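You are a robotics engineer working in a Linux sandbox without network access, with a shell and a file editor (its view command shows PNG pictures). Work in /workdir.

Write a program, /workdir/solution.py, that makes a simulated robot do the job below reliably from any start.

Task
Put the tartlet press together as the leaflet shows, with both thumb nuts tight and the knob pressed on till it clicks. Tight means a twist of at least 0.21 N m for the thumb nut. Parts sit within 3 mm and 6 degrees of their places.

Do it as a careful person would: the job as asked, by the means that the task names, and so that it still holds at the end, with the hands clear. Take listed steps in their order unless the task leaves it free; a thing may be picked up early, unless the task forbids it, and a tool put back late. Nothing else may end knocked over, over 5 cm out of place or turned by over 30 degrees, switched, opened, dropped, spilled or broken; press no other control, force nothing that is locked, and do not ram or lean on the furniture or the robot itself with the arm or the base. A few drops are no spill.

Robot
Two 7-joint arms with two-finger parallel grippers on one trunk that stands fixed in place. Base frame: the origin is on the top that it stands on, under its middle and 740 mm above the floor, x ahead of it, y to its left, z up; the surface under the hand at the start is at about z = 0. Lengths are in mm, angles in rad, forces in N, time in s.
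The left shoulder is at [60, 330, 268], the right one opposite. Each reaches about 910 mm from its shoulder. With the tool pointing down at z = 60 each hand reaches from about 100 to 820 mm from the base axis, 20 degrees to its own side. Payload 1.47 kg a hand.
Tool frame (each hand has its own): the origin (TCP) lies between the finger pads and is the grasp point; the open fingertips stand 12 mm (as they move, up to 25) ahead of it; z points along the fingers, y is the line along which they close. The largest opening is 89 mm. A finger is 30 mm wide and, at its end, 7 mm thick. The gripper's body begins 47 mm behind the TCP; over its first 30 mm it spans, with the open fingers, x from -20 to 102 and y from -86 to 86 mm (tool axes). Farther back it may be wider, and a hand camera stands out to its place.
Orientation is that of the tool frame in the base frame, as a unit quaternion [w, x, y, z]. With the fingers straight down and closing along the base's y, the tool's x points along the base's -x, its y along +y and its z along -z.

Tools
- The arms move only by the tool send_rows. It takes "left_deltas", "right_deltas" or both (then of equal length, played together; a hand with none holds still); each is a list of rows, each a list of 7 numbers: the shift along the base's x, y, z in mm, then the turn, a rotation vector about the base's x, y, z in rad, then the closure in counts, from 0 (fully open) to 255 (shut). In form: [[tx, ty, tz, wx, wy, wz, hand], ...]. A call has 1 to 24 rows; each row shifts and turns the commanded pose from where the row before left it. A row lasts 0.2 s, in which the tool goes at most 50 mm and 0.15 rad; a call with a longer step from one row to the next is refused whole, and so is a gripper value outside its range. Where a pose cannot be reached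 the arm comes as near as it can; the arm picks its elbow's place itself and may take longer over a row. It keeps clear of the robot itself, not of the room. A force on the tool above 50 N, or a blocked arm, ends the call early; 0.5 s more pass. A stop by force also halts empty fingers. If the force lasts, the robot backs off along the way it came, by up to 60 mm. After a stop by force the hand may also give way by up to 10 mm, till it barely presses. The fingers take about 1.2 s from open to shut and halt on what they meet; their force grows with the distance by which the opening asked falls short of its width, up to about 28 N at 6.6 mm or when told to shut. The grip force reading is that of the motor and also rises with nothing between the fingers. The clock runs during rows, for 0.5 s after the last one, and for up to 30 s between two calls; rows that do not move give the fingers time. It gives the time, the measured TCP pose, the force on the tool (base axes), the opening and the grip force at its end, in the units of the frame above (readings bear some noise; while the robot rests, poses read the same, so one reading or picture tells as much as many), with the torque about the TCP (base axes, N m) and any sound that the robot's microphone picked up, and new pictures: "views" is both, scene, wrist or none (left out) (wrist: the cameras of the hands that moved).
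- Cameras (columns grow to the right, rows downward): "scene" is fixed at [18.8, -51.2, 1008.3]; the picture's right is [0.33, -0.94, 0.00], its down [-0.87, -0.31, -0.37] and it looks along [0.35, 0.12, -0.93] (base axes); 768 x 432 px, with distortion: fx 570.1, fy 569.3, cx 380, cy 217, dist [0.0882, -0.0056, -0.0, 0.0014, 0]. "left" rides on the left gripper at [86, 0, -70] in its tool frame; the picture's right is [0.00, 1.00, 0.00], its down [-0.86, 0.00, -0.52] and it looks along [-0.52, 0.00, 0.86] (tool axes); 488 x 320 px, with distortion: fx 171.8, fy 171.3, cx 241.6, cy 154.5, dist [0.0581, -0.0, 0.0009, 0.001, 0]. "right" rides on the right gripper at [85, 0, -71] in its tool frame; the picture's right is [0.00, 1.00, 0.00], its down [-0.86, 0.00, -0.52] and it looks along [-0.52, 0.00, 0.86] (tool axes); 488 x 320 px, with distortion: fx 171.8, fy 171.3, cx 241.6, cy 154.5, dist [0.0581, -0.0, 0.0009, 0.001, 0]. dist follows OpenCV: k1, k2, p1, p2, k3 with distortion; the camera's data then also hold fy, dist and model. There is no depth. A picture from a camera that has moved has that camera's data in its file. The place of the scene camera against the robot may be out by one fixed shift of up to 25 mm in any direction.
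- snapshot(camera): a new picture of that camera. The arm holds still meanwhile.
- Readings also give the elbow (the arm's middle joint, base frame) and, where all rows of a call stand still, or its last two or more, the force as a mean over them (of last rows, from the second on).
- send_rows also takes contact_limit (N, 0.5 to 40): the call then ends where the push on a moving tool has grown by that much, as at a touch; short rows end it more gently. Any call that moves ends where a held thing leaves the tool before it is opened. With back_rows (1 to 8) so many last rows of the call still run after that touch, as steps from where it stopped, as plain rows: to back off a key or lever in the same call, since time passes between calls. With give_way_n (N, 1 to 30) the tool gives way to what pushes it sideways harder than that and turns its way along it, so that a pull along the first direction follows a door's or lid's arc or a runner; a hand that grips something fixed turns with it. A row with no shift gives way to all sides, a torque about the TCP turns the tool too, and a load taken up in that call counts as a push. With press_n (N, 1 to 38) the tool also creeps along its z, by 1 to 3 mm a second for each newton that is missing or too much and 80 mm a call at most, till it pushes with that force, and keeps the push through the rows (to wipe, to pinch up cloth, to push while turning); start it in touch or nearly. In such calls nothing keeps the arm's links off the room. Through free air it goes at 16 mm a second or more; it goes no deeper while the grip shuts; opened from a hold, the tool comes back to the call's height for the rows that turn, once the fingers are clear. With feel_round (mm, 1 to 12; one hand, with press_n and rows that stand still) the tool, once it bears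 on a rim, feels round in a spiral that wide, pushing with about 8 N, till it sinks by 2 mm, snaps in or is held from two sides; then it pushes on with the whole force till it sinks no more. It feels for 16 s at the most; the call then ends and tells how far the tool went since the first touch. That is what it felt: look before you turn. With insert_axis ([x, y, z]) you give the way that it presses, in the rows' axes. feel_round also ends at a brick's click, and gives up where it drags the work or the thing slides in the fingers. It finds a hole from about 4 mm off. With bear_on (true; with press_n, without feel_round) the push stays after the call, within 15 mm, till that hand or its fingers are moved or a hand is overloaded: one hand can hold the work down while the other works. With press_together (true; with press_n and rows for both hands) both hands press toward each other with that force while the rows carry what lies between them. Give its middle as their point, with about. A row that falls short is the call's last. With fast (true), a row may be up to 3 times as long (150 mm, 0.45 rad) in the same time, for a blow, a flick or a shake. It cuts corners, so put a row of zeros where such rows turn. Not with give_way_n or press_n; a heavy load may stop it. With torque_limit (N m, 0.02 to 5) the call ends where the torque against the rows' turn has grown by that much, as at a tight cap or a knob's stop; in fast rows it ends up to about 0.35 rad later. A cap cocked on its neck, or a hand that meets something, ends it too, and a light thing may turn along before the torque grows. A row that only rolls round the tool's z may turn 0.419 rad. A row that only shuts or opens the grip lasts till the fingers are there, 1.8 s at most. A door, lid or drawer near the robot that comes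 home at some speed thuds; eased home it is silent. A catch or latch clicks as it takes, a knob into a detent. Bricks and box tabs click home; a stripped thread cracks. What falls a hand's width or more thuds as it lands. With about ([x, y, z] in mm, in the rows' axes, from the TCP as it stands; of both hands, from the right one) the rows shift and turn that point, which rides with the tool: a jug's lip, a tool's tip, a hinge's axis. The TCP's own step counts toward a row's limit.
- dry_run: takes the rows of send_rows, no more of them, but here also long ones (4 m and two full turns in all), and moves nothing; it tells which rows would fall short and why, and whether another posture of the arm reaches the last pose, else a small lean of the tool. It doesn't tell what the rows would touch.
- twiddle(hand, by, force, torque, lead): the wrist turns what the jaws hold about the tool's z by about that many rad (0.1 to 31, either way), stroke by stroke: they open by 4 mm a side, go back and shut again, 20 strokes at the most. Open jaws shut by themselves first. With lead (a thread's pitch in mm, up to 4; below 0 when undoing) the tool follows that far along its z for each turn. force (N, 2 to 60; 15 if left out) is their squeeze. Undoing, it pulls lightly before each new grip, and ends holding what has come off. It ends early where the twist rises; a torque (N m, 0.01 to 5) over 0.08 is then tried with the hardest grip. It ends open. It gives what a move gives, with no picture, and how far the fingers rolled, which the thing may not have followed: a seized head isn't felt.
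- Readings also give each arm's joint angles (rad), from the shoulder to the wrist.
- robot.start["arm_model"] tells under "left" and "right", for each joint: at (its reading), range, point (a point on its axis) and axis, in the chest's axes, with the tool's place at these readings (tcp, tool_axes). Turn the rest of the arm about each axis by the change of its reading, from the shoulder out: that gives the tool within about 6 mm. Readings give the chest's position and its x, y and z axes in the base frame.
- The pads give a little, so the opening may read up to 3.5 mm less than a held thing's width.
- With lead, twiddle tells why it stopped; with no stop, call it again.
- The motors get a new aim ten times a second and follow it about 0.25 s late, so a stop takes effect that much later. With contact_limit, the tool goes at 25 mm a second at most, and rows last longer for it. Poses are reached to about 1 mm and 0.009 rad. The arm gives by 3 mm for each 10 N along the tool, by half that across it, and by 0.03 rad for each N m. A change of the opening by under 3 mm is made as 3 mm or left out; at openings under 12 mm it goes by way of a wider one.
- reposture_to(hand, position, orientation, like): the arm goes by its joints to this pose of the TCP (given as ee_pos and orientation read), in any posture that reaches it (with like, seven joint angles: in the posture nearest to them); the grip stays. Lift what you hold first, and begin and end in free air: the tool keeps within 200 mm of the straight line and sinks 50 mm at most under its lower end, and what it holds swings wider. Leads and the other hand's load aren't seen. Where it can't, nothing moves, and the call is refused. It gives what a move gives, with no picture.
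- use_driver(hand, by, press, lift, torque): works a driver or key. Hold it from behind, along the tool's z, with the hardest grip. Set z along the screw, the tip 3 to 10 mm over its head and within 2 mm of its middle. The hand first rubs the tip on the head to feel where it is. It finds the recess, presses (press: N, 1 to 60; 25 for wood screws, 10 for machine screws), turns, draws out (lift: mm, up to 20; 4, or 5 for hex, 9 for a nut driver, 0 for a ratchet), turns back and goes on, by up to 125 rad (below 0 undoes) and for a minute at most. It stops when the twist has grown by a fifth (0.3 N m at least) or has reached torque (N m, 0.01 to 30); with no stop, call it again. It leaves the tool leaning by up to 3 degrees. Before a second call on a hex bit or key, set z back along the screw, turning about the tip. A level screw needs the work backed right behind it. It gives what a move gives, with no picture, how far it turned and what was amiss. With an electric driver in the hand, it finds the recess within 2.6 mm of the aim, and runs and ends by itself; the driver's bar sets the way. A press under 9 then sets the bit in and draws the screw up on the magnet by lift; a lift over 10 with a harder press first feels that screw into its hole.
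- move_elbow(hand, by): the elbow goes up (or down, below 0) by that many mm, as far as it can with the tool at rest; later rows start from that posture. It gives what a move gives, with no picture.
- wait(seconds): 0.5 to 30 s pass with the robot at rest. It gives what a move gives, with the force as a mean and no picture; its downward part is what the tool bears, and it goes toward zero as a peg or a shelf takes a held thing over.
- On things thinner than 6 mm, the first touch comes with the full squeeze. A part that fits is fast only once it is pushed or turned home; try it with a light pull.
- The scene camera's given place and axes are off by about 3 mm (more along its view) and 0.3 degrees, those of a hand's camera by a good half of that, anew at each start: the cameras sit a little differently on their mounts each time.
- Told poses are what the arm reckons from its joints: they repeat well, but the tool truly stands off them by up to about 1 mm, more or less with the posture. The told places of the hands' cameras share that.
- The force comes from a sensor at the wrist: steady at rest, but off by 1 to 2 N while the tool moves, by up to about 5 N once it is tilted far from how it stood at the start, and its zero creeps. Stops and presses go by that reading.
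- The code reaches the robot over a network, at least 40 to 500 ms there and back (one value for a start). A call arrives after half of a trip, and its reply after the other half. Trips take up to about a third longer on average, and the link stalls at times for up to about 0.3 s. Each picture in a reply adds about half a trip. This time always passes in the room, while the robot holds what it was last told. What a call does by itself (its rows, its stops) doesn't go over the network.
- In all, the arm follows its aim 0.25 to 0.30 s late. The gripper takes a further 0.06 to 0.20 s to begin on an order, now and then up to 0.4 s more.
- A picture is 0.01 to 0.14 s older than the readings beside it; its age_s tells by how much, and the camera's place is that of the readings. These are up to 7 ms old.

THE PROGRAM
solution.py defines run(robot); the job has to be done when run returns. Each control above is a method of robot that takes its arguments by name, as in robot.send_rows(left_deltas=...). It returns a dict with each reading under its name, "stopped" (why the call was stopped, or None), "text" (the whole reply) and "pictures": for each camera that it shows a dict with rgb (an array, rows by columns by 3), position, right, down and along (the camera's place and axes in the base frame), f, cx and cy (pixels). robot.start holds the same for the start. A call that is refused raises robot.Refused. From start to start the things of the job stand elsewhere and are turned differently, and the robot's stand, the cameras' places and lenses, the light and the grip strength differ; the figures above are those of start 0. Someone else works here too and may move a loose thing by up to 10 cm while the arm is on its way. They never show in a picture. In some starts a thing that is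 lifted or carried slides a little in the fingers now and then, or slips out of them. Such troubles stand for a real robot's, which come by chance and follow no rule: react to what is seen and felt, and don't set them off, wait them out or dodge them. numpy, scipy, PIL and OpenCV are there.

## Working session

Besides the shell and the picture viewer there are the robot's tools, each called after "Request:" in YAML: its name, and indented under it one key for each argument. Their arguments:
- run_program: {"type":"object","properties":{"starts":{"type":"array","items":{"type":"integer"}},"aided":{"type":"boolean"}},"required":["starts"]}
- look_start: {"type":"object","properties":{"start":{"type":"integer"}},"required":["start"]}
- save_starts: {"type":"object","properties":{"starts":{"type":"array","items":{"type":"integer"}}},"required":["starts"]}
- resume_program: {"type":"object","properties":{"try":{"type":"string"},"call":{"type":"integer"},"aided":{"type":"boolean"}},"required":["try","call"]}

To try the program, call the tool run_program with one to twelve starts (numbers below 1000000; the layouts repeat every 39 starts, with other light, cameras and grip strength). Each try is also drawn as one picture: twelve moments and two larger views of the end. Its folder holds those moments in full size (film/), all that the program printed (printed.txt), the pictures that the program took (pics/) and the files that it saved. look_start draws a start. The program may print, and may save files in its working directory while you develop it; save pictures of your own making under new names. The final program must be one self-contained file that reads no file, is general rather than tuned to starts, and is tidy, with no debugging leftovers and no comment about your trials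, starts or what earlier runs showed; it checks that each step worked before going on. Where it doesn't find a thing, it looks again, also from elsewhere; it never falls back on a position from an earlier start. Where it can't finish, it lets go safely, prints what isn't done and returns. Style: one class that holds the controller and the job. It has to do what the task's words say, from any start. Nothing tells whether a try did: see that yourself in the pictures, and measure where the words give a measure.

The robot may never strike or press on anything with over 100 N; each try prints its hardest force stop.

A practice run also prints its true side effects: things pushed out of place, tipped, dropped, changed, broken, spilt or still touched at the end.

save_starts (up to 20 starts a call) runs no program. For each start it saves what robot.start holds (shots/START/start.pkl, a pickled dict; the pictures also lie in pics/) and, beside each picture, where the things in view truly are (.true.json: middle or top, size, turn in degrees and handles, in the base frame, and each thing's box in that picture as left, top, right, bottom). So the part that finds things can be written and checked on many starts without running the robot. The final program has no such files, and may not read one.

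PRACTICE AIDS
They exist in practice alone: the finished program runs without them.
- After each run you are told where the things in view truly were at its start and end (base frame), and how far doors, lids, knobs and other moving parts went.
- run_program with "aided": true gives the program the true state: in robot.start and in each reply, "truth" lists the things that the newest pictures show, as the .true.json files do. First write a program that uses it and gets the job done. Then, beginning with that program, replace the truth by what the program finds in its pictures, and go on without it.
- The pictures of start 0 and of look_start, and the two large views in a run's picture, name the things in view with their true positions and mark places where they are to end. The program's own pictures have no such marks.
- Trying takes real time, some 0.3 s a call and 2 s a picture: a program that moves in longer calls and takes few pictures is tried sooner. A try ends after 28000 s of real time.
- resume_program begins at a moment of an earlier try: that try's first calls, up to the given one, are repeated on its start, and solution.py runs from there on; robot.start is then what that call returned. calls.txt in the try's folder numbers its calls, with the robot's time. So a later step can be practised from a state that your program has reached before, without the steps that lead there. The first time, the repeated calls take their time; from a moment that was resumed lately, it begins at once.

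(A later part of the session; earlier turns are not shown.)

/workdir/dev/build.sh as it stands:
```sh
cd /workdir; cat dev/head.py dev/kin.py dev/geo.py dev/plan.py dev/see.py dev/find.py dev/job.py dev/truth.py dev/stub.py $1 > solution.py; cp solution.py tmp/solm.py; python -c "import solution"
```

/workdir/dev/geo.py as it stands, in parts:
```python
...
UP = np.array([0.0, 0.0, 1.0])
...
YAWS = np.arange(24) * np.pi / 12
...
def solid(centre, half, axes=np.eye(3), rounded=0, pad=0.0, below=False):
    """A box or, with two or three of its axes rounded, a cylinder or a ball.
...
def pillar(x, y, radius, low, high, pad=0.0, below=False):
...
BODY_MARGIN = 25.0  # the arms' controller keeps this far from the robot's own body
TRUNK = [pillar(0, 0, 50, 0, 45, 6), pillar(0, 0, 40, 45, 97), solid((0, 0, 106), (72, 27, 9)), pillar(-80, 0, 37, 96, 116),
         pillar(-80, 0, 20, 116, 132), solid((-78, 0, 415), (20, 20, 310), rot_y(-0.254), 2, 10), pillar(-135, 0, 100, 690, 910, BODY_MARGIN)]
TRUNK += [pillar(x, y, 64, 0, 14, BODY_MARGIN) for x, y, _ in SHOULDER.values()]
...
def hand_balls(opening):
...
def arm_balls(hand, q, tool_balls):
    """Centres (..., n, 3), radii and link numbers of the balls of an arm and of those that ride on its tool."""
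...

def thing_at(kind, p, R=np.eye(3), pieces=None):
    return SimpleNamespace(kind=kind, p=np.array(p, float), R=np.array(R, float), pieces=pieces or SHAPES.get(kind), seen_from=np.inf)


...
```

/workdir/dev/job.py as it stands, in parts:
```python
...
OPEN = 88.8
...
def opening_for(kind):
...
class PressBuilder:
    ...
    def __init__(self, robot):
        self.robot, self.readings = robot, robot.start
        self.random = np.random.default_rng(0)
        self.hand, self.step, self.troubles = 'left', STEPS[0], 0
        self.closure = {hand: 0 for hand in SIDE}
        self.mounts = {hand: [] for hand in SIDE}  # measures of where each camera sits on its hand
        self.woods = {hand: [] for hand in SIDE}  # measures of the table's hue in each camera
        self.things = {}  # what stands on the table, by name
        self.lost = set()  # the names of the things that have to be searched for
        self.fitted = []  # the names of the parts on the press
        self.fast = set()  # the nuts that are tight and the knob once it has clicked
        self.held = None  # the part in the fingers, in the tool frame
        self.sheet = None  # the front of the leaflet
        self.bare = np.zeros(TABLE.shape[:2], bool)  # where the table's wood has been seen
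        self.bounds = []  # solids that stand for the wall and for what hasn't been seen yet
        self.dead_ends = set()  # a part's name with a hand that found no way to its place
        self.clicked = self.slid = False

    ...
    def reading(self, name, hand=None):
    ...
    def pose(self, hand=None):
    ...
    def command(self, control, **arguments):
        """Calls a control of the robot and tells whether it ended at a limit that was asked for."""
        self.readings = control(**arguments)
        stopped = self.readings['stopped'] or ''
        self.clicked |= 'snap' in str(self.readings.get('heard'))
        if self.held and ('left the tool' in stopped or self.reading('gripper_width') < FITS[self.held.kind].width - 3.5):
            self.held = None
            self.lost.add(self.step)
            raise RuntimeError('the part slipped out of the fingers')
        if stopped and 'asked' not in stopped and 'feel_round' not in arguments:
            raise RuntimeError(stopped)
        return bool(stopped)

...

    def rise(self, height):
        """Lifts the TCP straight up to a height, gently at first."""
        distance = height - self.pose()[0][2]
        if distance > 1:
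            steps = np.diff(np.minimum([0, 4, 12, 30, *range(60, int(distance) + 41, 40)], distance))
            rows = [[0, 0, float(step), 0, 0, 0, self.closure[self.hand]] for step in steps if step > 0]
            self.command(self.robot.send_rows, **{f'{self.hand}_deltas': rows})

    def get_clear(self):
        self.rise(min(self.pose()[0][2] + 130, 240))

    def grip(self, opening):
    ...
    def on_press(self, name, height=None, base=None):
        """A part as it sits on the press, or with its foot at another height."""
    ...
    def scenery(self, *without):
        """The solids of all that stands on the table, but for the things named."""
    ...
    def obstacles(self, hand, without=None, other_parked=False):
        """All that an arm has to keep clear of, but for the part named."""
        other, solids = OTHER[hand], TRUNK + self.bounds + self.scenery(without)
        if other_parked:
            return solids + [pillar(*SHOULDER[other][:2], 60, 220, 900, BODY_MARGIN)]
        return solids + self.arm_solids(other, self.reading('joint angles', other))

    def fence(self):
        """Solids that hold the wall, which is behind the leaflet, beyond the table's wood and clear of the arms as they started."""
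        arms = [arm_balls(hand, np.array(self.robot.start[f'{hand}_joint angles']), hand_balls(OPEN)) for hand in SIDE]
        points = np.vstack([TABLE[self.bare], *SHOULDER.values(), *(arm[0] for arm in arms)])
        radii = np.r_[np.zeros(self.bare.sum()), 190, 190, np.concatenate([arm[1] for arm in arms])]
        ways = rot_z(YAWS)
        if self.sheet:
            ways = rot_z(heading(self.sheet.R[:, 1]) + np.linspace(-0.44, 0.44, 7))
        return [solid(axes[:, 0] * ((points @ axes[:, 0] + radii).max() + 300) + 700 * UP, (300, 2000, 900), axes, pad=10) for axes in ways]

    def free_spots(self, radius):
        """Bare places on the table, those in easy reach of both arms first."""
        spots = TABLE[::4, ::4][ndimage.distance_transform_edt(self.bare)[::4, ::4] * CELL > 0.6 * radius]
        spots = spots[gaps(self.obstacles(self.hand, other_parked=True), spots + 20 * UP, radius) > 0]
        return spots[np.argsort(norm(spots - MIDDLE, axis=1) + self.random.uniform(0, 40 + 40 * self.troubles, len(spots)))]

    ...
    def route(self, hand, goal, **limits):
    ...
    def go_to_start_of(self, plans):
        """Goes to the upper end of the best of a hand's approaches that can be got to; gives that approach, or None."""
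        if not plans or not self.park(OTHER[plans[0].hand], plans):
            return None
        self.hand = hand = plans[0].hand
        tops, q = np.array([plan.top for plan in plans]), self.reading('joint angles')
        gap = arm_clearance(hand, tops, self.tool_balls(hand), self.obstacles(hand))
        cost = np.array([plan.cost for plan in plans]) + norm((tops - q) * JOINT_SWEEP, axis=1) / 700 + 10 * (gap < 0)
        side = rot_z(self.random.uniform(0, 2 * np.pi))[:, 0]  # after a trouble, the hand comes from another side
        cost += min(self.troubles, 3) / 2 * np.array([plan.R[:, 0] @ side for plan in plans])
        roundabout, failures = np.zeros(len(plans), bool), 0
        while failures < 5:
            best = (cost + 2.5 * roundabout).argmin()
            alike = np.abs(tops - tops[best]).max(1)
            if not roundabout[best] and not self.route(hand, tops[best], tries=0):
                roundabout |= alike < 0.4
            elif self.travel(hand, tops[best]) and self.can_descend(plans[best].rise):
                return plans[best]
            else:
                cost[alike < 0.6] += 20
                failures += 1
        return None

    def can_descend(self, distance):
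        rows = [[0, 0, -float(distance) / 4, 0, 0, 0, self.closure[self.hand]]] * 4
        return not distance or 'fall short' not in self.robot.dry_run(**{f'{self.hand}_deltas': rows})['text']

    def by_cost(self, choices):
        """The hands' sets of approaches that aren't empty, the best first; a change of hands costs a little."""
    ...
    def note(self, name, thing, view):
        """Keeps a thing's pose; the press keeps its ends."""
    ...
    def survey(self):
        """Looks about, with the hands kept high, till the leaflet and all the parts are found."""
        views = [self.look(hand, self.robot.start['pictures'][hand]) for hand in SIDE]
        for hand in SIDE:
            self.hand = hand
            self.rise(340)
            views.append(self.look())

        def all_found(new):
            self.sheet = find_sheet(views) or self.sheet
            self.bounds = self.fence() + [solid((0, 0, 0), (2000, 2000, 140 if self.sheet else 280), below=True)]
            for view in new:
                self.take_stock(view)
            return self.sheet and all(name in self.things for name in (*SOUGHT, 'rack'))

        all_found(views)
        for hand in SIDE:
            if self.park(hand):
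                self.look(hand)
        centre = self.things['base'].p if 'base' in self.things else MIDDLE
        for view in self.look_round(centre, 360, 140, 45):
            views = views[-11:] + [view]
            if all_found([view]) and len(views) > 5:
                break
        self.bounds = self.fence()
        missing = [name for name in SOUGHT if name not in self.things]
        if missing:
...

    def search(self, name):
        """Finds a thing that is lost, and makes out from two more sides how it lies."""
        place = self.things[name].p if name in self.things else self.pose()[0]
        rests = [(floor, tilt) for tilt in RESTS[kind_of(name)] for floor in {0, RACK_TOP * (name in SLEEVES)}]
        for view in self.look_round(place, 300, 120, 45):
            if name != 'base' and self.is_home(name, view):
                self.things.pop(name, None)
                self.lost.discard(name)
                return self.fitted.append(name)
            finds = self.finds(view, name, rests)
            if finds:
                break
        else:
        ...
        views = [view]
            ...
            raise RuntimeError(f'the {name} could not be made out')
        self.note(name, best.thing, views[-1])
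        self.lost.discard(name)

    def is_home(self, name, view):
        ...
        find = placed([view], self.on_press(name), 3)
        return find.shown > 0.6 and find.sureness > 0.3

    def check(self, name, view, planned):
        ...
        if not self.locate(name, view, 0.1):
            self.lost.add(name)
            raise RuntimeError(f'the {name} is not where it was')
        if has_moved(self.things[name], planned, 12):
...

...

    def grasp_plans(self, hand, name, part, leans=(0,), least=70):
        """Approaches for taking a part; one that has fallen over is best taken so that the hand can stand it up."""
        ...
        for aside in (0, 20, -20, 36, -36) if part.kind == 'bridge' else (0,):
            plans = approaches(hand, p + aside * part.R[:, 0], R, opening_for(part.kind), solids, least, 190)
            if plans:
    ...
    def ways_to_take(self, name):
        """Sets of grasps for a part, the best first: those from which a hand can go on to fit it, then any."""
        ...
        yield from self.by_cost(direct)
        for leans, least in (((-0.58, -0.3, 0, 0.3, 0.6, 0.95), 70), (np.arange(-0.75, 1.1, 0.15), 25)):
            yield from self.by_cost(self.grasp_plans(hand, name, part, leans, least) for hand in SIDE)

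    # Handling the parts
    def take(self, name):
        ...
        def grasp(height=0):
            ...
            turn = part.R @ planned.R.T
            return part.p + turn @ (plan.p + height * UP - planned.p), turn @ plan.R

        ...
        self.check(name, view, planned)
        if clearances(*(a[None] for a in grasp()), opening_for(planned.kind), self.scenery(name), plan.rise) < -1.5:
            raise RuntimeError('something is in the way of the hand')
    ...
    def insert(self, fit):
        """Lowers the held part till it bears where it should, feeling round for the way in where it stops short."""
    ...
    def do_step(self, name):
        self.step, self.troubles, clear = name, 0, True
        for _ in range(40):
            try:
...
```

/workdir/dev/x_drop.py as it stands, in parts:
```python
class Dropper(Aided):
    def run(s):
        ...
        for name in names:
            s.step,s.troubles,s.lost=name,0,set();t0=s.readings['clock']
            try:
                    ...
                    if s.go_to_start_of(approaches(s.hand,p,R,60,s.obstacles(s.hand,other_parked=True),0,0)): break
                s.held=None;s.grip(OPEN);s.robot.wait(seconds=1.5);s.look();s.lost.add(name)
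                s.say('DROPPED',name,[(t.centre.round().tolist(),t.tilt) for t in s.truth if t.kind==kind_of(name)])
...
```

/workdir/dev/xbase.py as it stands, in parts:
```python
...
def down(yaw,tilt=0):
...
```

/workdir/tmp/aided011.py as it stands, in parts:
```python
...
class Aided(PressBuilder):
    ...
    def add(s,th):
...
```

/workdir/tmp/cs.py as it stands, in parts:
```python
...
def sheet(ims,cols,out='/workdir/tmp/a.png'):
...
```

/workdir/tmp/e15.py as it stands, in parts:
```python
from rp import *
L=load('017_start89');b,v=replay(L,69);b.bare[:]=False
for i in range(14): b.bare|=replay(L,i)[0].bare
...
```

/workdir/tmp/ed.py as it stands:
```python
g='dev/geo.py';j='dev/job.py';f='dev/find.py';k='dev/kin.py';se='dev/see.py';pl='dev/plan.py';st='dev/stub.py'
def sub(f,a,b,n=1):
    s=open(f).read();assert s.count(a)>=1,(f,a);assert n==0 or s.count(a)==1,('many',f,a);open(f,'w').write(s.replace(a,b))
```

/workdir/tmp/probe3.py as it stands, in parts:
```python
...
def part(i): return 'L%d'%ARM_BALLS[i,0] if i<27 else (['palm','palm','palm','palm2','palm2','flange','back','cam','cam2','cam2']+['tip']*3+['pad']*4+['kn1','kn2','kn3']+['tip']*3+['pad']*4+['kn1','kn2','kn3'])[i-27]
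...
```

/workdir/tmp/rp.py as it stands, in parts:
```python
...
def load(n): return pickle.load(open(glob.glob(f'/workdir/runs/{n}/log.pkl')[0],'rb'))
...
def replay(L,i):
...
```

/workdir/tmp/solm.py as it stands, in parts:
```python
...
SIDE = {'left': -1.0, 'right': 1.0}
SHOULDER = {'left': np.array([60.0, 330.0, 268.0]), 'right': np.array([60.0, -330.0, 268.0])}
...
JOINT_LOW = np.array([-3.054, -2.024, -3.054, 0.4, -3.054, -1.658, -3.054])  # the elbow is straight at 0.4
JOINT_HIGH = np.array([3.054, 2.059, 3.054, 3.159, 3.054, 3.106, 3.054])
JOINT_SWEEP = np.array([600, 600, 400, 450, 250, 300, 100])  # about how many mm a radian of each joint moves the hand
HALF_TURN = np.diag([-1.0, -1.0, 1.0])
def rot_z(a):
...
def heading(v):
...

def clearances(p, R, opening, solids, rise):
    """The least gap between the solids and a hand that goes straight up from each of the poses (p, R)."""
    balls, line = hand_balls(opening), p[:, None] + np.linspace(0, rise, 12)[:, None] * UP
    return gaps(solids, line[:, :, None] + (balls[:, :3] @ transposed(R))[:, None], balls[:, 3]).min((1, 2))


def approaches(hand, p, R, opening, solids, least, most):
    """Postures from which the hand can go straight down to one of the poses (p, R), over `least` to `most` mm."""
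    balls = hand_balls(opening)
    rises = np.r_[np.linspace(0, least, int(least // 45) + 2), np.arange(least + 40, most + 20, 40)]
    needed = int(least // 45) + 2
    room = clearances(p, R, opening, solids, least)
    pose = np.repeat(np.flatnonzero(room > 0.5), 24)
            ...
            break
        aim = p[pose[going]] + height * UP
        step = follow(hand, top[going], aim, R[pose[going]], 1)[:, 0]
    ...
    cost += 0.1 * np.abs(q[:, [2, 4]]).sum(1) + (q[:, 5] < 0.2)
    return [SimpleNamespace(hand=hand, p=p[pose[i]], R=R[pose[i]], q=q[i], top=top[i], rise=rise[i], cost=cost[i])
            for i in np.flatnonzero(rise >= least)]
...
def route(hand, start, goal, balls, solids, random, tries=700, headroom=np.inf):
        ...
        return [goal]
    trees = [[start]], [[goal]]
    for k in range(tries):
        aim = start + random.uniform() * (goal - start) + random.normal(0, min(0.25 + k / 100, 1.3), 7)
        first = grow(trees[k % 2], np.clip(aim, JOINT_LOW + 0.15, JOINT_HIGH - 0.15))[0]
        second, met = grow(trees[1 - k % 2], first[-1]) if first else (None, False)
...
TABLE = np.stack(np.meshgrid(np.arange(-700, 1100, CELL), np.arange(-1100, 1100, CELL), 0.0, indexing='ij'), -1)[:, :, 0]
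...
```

View /workdir/tmp/a.png

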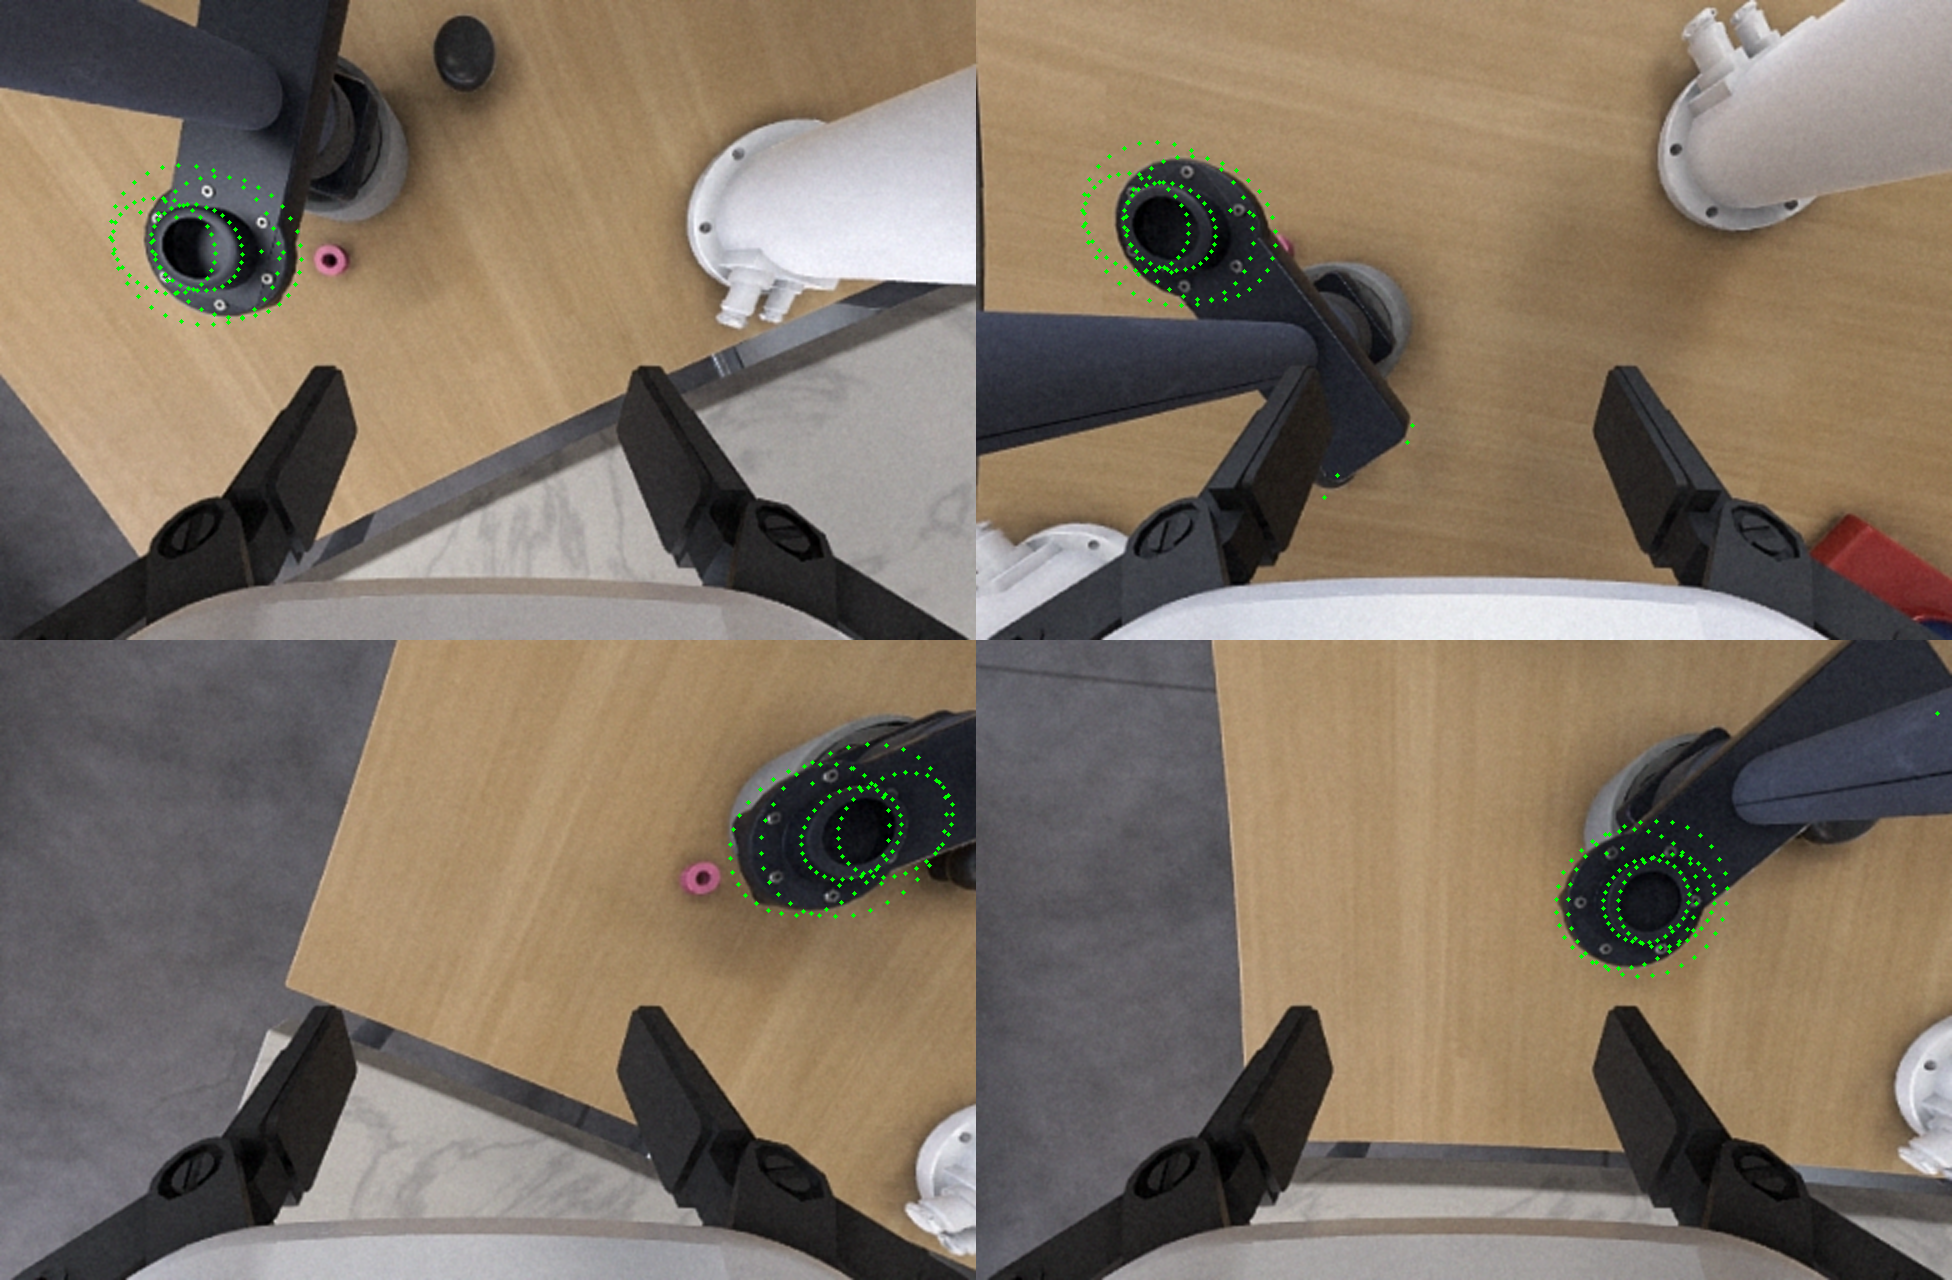

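```bash
cd /workdir && python - <<'E'
import sys;sys.path.insert(0,'tmp')
from ed import *
sub(g,"pillar(-80, 0, 37, 96, 116),\n         pillar(-80, 0, 20, 116, 132),","pillar(-80, 0, 37, 95, 110),\n         pillar(-80, 0, 20, 110, 128),")
# slanted approaches
sub(pl,'''def clearances(p, R, opening, solids, rise):
    """The least gap between the solids and a hand that goes straight up from each of the poses (p, R)."""
    balls, line = hand_balls(opening), p[:, None] + np.linspace(0, rise, 12)[:, None] * UP
''','''def clearances(p, R, opening, solids, shift):
    """The least gap between the solids and a hand that goes by its shift from each of the poses (p, R)."""
    balls, line = hand_balls(opening), np.linspace(p, p + shift, 12, axis=1)
''')
sub(pl,'''def approaches(hand, p, R, opening, solids, least, most):
    """Postures from which the hand can go straight down to one of the poses (p, R), over `least` to `most` mm."""
    balls = hand_balls(opening)
''','''def approaches(hand, p, R, opening, solids, least, most, slant=0):
    """Postures from which the hand can go straight down to one of the poses (p, R), over `least` to `most` mm.

    With a slant, a hand that leans also comes forward as it goes down."""
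    balls, ways = hand_balls(opening), UP - R[:, :, 2] * (slant, slant, 0)
''')
sub(pl,"room = clearances(p, R, opening, solids, least)","room = clearances(p, R, opening, solids, least * ways)")
sub(pl,"aim = p[pose[going]] + height * UP","aim = (p + height * ways)[pose[going]]")
sub(pl,"R=R[pose[i]], q=q[i],","R=R[pose[i]], way=ways[pose[i]], q=q[i],")
sub(pl,"""    trees = [[start]], [[goal]]
""","""    trees, tame = ([[start]], [[goal]]), (np.minimum(ends.min(0), TAME_LOW), np.maximum(ends.max(0), TAME_HIGH))
""")
sub(pl,"np.clip(aim, JOINT_LOW + 0.15, JOINT_HIGH - 0.15))[0]","np.clip(aim, *tame))[0]")
sub(k,"JOINT_SWEEP =","TAME_LOW = np.array([-2.9, -1.0, -2.9, 0.55, -2.9, -1.45, -2.9])  # detours keep the elbow high and the wrist unfolded\nTAME_HIGH = np.array([2.9, 1.0, 2.9, 2.9, 2.9, 2.2, 2.9])\nJOINT_SWEEP =")
sub(j,'''    def rise(self, height):
        """Lifts the TCP straight up to a height, gently at first."""''','''    def rise(self, height):
        """Lifts the TCP to a height by the way that it came down, gently at first."""''')
sub(j,"rows = [[0, 0, float(step), 0, 0, 0, self.closure[self.hand]] for step in steps if step > 0]","rows = [[*map(float, step * self.way), 0, 0, 0, self.closure[self.hand]] for step in steps if step > 0]")
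sub(j,"[0, 4, 12, 30, *range(60, int(distance) + 41, 40)]","[0, 4, 12, *range(30, int(distance) + 36, 35)]")
sub(j,'''        self.rise(min(self.pose()[0][2] + 130, 240))
''','''        """Lifts the hand off its work, as far as there is room."""
        (p, R), opening = self.pose(), self.reading('gripper_width')
        heights = np.arange(0, 131, 10)
        room = clearances(np.tile(p, (14, 1)), R[None], opening, TRUNK, np.outer(heights, self.way))
        self.rise(min(p[2] + heights[room >= min(room[0], 5)].max(), 240))
''')
sub(j,"""        self.closure = {hand: 0 for hand in SIDE}
""","""        self.way = UP  # out of the hand's last approach, for each mm of height
        self.closure = {hand: 0 for hand in SIDE}
""")
sub(j,"""        self.hand = hand = plans[0].hand
""","""        self.hand = hand = plans[0].hand
        self.way = UP
""")
sub(j,"""self.can_descend(plans[best].rise):
                return plans[best]""","""self.can_descend(plans[best]):
                self.way = plans[best].way
                return plans[best]""")
sub(j,'''    def can_descend(self, distance):
        rows = [[0, 0, -float(distance) / 4, 0, 0, 0, self.closure[self.hand]]] * 4
        return not distance or''','''    def can_descend(self, plan):
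        rows = [[*map(float, -plan.rise / 4 * plan.way), 0, 0, 0, self.closure[self.hand]]] * 4
        return not plan.rise or''')
sub(j,"leans=(0,), least=70):","leans=(0,), least=70, slant=0):")
sub(j,"opening_for(part.kind), solids, least, 190)","opening_for(part.kind), solids, least, 190, slant)")
sub(j,"""        for leans, least in (((-0.58, -0.3, 0, 0.3, 0.6, 0.95), 70), (np.arange(-0.75, 1.1, 0.15), 25)):
            yield from self.by_cost(self.grasp_plans(hand, name, part, leans, least) for hand in SIDE)
""","""        some, all_leans = (-0.58, -0.3, 0, 0.3, 0.6, 0.95), np.linspace(-0.7, 1.1, 13)
        for leans, least, slant in ((some, 70, 0), (all_leans, 70, 1), (all_leans, 25, 0)):
            yield from self.by_cost(self.grasp_plans(hand, name, part, leans, least, slant) for hand in SIDE)
""")
sub(j,"turn @ (plan.p + height * UP - planned.p)","turn @ (plan.p + height * plan.way - planned.p)")
sub(j,"self.scenery(name), plan.rise) < -1.5","self.scenery(name), plan.rise * plan.way) < -1.5")
# lost things keep their last place
sub(j,"self.lost = set()  # the names of the things that have to be searched for","self.lost = {}  # where each thing that has to be searched for was last")
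sub(j,"self.lost.add(self.step)","self.lost[self.step] = self.pose()[0]")
sub(j,"""        place = self.things[name].p if name in self.things else self.pose()[0]
""","""        place = self.lost[name]
        over_press = name != 'base' and norm((place - self.on_press(name).p)[:2]) < 50
""")
sub(j,"""            if name != 'base' and self.is_home(name, view):
                self.things.pop(name, None)
                self.lost.discard(name)
                return self.fitted.append(name)
            finds = self.finds(view, name, rests)
""","""            if over_press and self.is_home(name, view):
                del self.lost[name]
                return self.fitted.append(name)
            finds = self.finds(view, name, rests)
""")
sub(j,"""        self.note(name, best.thing, views[-1])
        self.lost.discard(name)
""","""        self.note(name, best.thing, views[-1])
        del self.lost[name]
""")
sub(j,"""            self.lost.add(name)
            raise RuntimeError(f'the {name} is not where""","""            self.lost[name] = planned.p
            raise RuntimeError(f'the {name} is not where""")
sub(j,"""            self.lost.add(name)
            raise RuntimeError('no hand reaches the part')""","""            self.lost[name] = planned.p
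            raise RuntimeError('no hand reaches the part')""")
sub(j,"""            self.lost.add(name)
            raise RuntimeError('the fingers did not""","""            self.lost[name] = planned.p
            raise RuntimeError('the fingers did not""")
sub(j,"""            self.lost.add(name)
            self.troubles += 1""","""            self.lost[name] = part.p
            self.troubles += 1""")
sub(j,"""                self.lost.add(name)
                raise RuntimeError('the nut is not""","""                self.lost[name] = p
                raise RuntimeError('the nut is not""")
sub(j,"""            self.lost.add(name)
        return False""","""            self.lost[name] = self.on_press(name).p
        return False""")
sub(j,"""        return find.shown > 0.6 and find.sureness > 0.3
""","""        return find.shown > 0.6 and find.sureness > (0.55 if name == 'punch' else 0.3)  # the empty tin is a little like its head
""")
# fence
sub(j,'''        """Solids that hold the wall, which is behind the leaflet, beyond the table's wood and clear of the arms as they started."""
''','''        """Solids that hold whatever stands round the table, and the wall.

        That is behind the leaflet, beyond the table's wood and clear of the arms as they started."""
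''')
sub(j,"""        return [solid(axes[:, 0] * ((points @ axes[:, 0] + radii).max() + 300) + 700 * UP, (300, 2000, 900), axes, pad=10) for axes in ways]
""","""        sides = rot_z(np.radians(cv2.minAreaRect(np.float32(TABLE[self.bare][:, :2]))[2]) + YAWS[::6])

        def slab(axes, margin, height):
            return solid(axes[:, 0] * ((points @ axes[:, 0] + radii).max() + margin + 300), (300, 2000, height), axes)

        return [slab(axes, -10, 1600) for axes in ways] + [slab(axes, 90, 300) for axes in sides]
""")
sub(j,"""        self.step, self.troubles, clear = name, 0, True
""","""        self.step, self.troubles, self.bounds, clear = name, 0, self.fence(), True
""")
sub(j,"""        self.bounds = self.fence()
        missing""","""        missing""")
sub('dev/x_drop.py',"s.step,s.troubles,s.lost=name,0,set()","s.step,s.troubles,s.lost,s.bounds=name,0,{},s.fence()")
sub('dev/x_drop.py',"s.lost.add(name)","s.lost[name]=s.pose()[0]")
E
grep -n "lost" dev/job.py | wc -l; grep -n "lost.add\|discard" dev/job.py; sh dev/build.sh; cd tmp; cat > e16.py <<'E'
from rp import *
L=load('017_start89');b,v=replay(L,69);b.bare[:]=False
for i in range(14): b.bare|=replay(L,i)[0].bare
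b.bounds=b.fence();print([(s.centre.round(),s.half) for s in b.bounds[-4:]])
t=time.time()
for plans in b.ways_to_take('ring'):
    p=min(plans,key=lambda p:p.cost);print(p.hand,len(plans),p.p,p.way,p.rise,p.cost,p.q,p.top,round(time.time()-t))
    r=b.route(p.hand,p.top,tries=250,headroom=120);print('  route',r and np.round(r,1).tolist(),round(time.time()-t))
E
python e16.py
```

```text
14
[(array([996., 996.,   0.]), array([ 300., 2000.,  300.])), (array([-545.,  545.,    0.]), array([ 300., 2000.,  300.])), (array([-545., -545.,    0.]), array([ 300., 2000.,  300.])), (array([ 644., -644.,    0.]), array([ 300., 2000.,  300.]))]
right 43 [-94.67 -16.79  27.19] [-0.86 -0.23  1.  ] 150.0 3.371886806761819 [ 0.34 -0.94  2.18  2.23 -0.11  1.07  2.28] [ 0.47 -0.81  2.06  1.82 -0.16  1.62  2.19] 1
  route None 4
left 37 [-94.67 -16.79  27.19] [-0.86 -0.23  1.  ] 150.0 3.605448477160547 [-0.3  -0.91  2.52  1.77 -0.14  1.51  2.52] [-0.38 -1.04  2.51  0.99 -0.14  2.13  2.38] 4
  route [[-0.4, -1.0, 2.5, 1.0, -0.1, 2.1, 2.4]] 4
right 54 [-93.17 -20.42  27.19] [0. 0. 1.] 25.0 4.1502363284965655 [ 0.3  -0.7   2.29  2.4  -0.54  0.92  2.52] [ 0.35 -0.62  2.23  2.42 -0.57  0.98  2.5 ] 4
  route None 8
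left 45 [-94.67 -16.79  27.19] [0. 0. 1.] 25.0 4.4387818104938805 [-0.3  -0.91  2.52  1.77 -0.14  1.51  2.52] [-0.28 -0.85  2.5   1.78 -0.16  1.55  2.51] 8
  route [[0.9, -0.6, 1.3, 1.2, 0.0, 1.2, 2.2], [-0.2, -0.8, 2.5, 1.8, -0.2, 1.5, 2.5], [-0.3, -0.9, 2.5, 1.8, -0.2, 1.5, 2.5]] 9
```

```bash
cd /workdir && python - <<'E'
import sys;sys.path.insert(0,'tmp')
from ed import *
s=open(j).read();a=s.index("    def fence(self):");b=s.index("    def free_spots")
s=s[:a]+'''    def fence(self):
        """Solids that hold whatever stands round the table, and the wall.

        That is behind the leaflet, beyond the table's wood and clear of the arms as they started."""
        table = np.vstack([TABLE[self.bare], *SHOULDER.values()])
        sides = rot_z(np.radians(cv2.minAreaRect(np.float32(table[:, :2]))[2]) + YAWS[::6])
        walls = rot_z(heading(self.sheet.R[:, 1]) + np.linspace(-0.44, 0.44, 7) if self.sheet else YAWS)
        room = np.vstack([np.c_[table, np.zeros(len(table))], self.room_at_start])
        return ([slab_beyond((table @ axes[:, 0]).max() + 130, axes, 300, below=True) for axes in sides]
                + [slab_beyond((room @ (*axes[:, 0], 1)).max() - 10, axes, 1600) for axes in walls])

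'''+s[b:]
open(j,'w').write(s)
sub(g,"def thing_at(",'''def slab_beyond(distance, axes, height, below=False):
    """A solid that begins at a distance from the robot, along the first of the axes."""
    return solid(axes[:, 0] * (distance + 300), (300, 2000, height), axes, below=below)


def thing_at(''')
sub(j,"""        self.bounds = []  # solids that stand for the wall and for what hasn't been seen yet
""","""        self.unseen = []  # a solid that stands for all that hasn't been found yet
        arms = [arm_balls(hand, self.reading('joint angles', hand), hand_balls(OPEN)) for hand in SIDE]
        self.room_at_start = np.vstack([np.c_[centres, radii] for centres, radii, _ in arms] + [(*p, 190) for p in SHOULDER.values()])
""")
sub(j,"TRUNK + self.bounds + self.scenery(without)","TRUNK + self.fence() + self.unseen + self.scenery(without)")
sub(j,"self.bounds = self.fence() + [solid((0, 0, 0), (2000, 2000, 140 if self.sheet else 280), below=True)]","self.unseen = [solid((0, 0, 0), (2000, 2000, 140 if self.sheet else 280), below=True)]")
sub(j,"""        missing = [name""","""        self.unseen = []
        missing = [name""")
sub(j,"self.step, self.troubles, self.bounds, clear = name, 0, self.fence(), True","self.step, self.troubles, clear = name, 0, True")
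sub('dev/x_drop.py',"s.step,s.troubles,s.lost,s.bounds=name,0,{},s.fence()","s.step,s.troubles,s.lost=name,0,{}")
E
grep -n bounds dev/job.py; sh dev/build.sh; cd tmp; sed -i 's/^b.bounds=.*/print([(s.centre.round(),s.half) for s in b.fence()[:4]])/' e16.py; python e16.py; python -m timeit -n 20 -s "from rp import *;L=load('017_start89');b,v=replay(L,69)" "b.fence()"
```

```text
[(array([1024., 1024.,    0.]), array([ 300., 2000.,  300.])), (array([-536.,  536.,    0.]), array([ 300., 2000.,  300.])), (array([-496., -496.,    0.]), array([ 300., 2000.,  300.])), (array([ 672., -672.,    0.]), array([ 300., 2000.,  300.]))]
right 14 [-94.67 -16.79  27.19] [-0.86 -0.23  1.  ] 70.0 3.9311309283169127 [ 0.08 -0.72  2.43  2.21 -0.4   1.14  2.52] [ 0.16 -0.62  2.41  2.07 -0.39  1.4   2.47] 2
  route None 6
left 24 [-95.19 -12.9   27.19] [-0.89  0.    1.  ] 150.0 3.9957981647888405 [ 0.09 -1.01  2.23  1.97 -0.02  1.29  2.28] [ 0.07 -0.97  2.17  1.42 -0.07  1.84  2.19] 6
  route [[0.1, -1.0, 2.2, 1.4, -0.1, 1.8, 2.2]] 6
right 33 [-93.17 -20.42  27.19] [0. 0. 1.] 25.0 4.1502363284965655 [ 0.3  -0.7   2.29  2.4  -0.54  0.92  2.52] [ 0.35 -0.62  2.23  2.42 -0.57  0.98  2.5 ] 7
  route None 11
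left 42 [-94.67 -16.79  27.19] [0. 0. 1.] 25.0 4.4387818104938805 [-0.3  -0.91  2.52  1.77 -0.14  1.51  2.52] [-0.28 -0.85  2.5   1.78 -0.16  1.55  2.51] 11
  route [[0.9, -0.6, 1.3, 1.2, 0.0, 1.2, 2.2], [-0.2, -0.8, 2.5, 1.8, -0.2, 1.5, 2.5], [-0.3, -0.9, 2.5, 1.8, -0.2, 1.5, 2.5]] 13Traceback (most recent call last):
  File "<frozen runpy>", line 203, in _run_module_as_main
  File "<frozen runpy>", line 88, in _run_code
    sys.exit(main())
             ~~~~^^
    t = Timer(stmt, setup, timer)
    code = compile(src, dummy_src_name, "exec")
  File "<timeit-src>", line 3
SyntaxError: import * only allowed at module level
```

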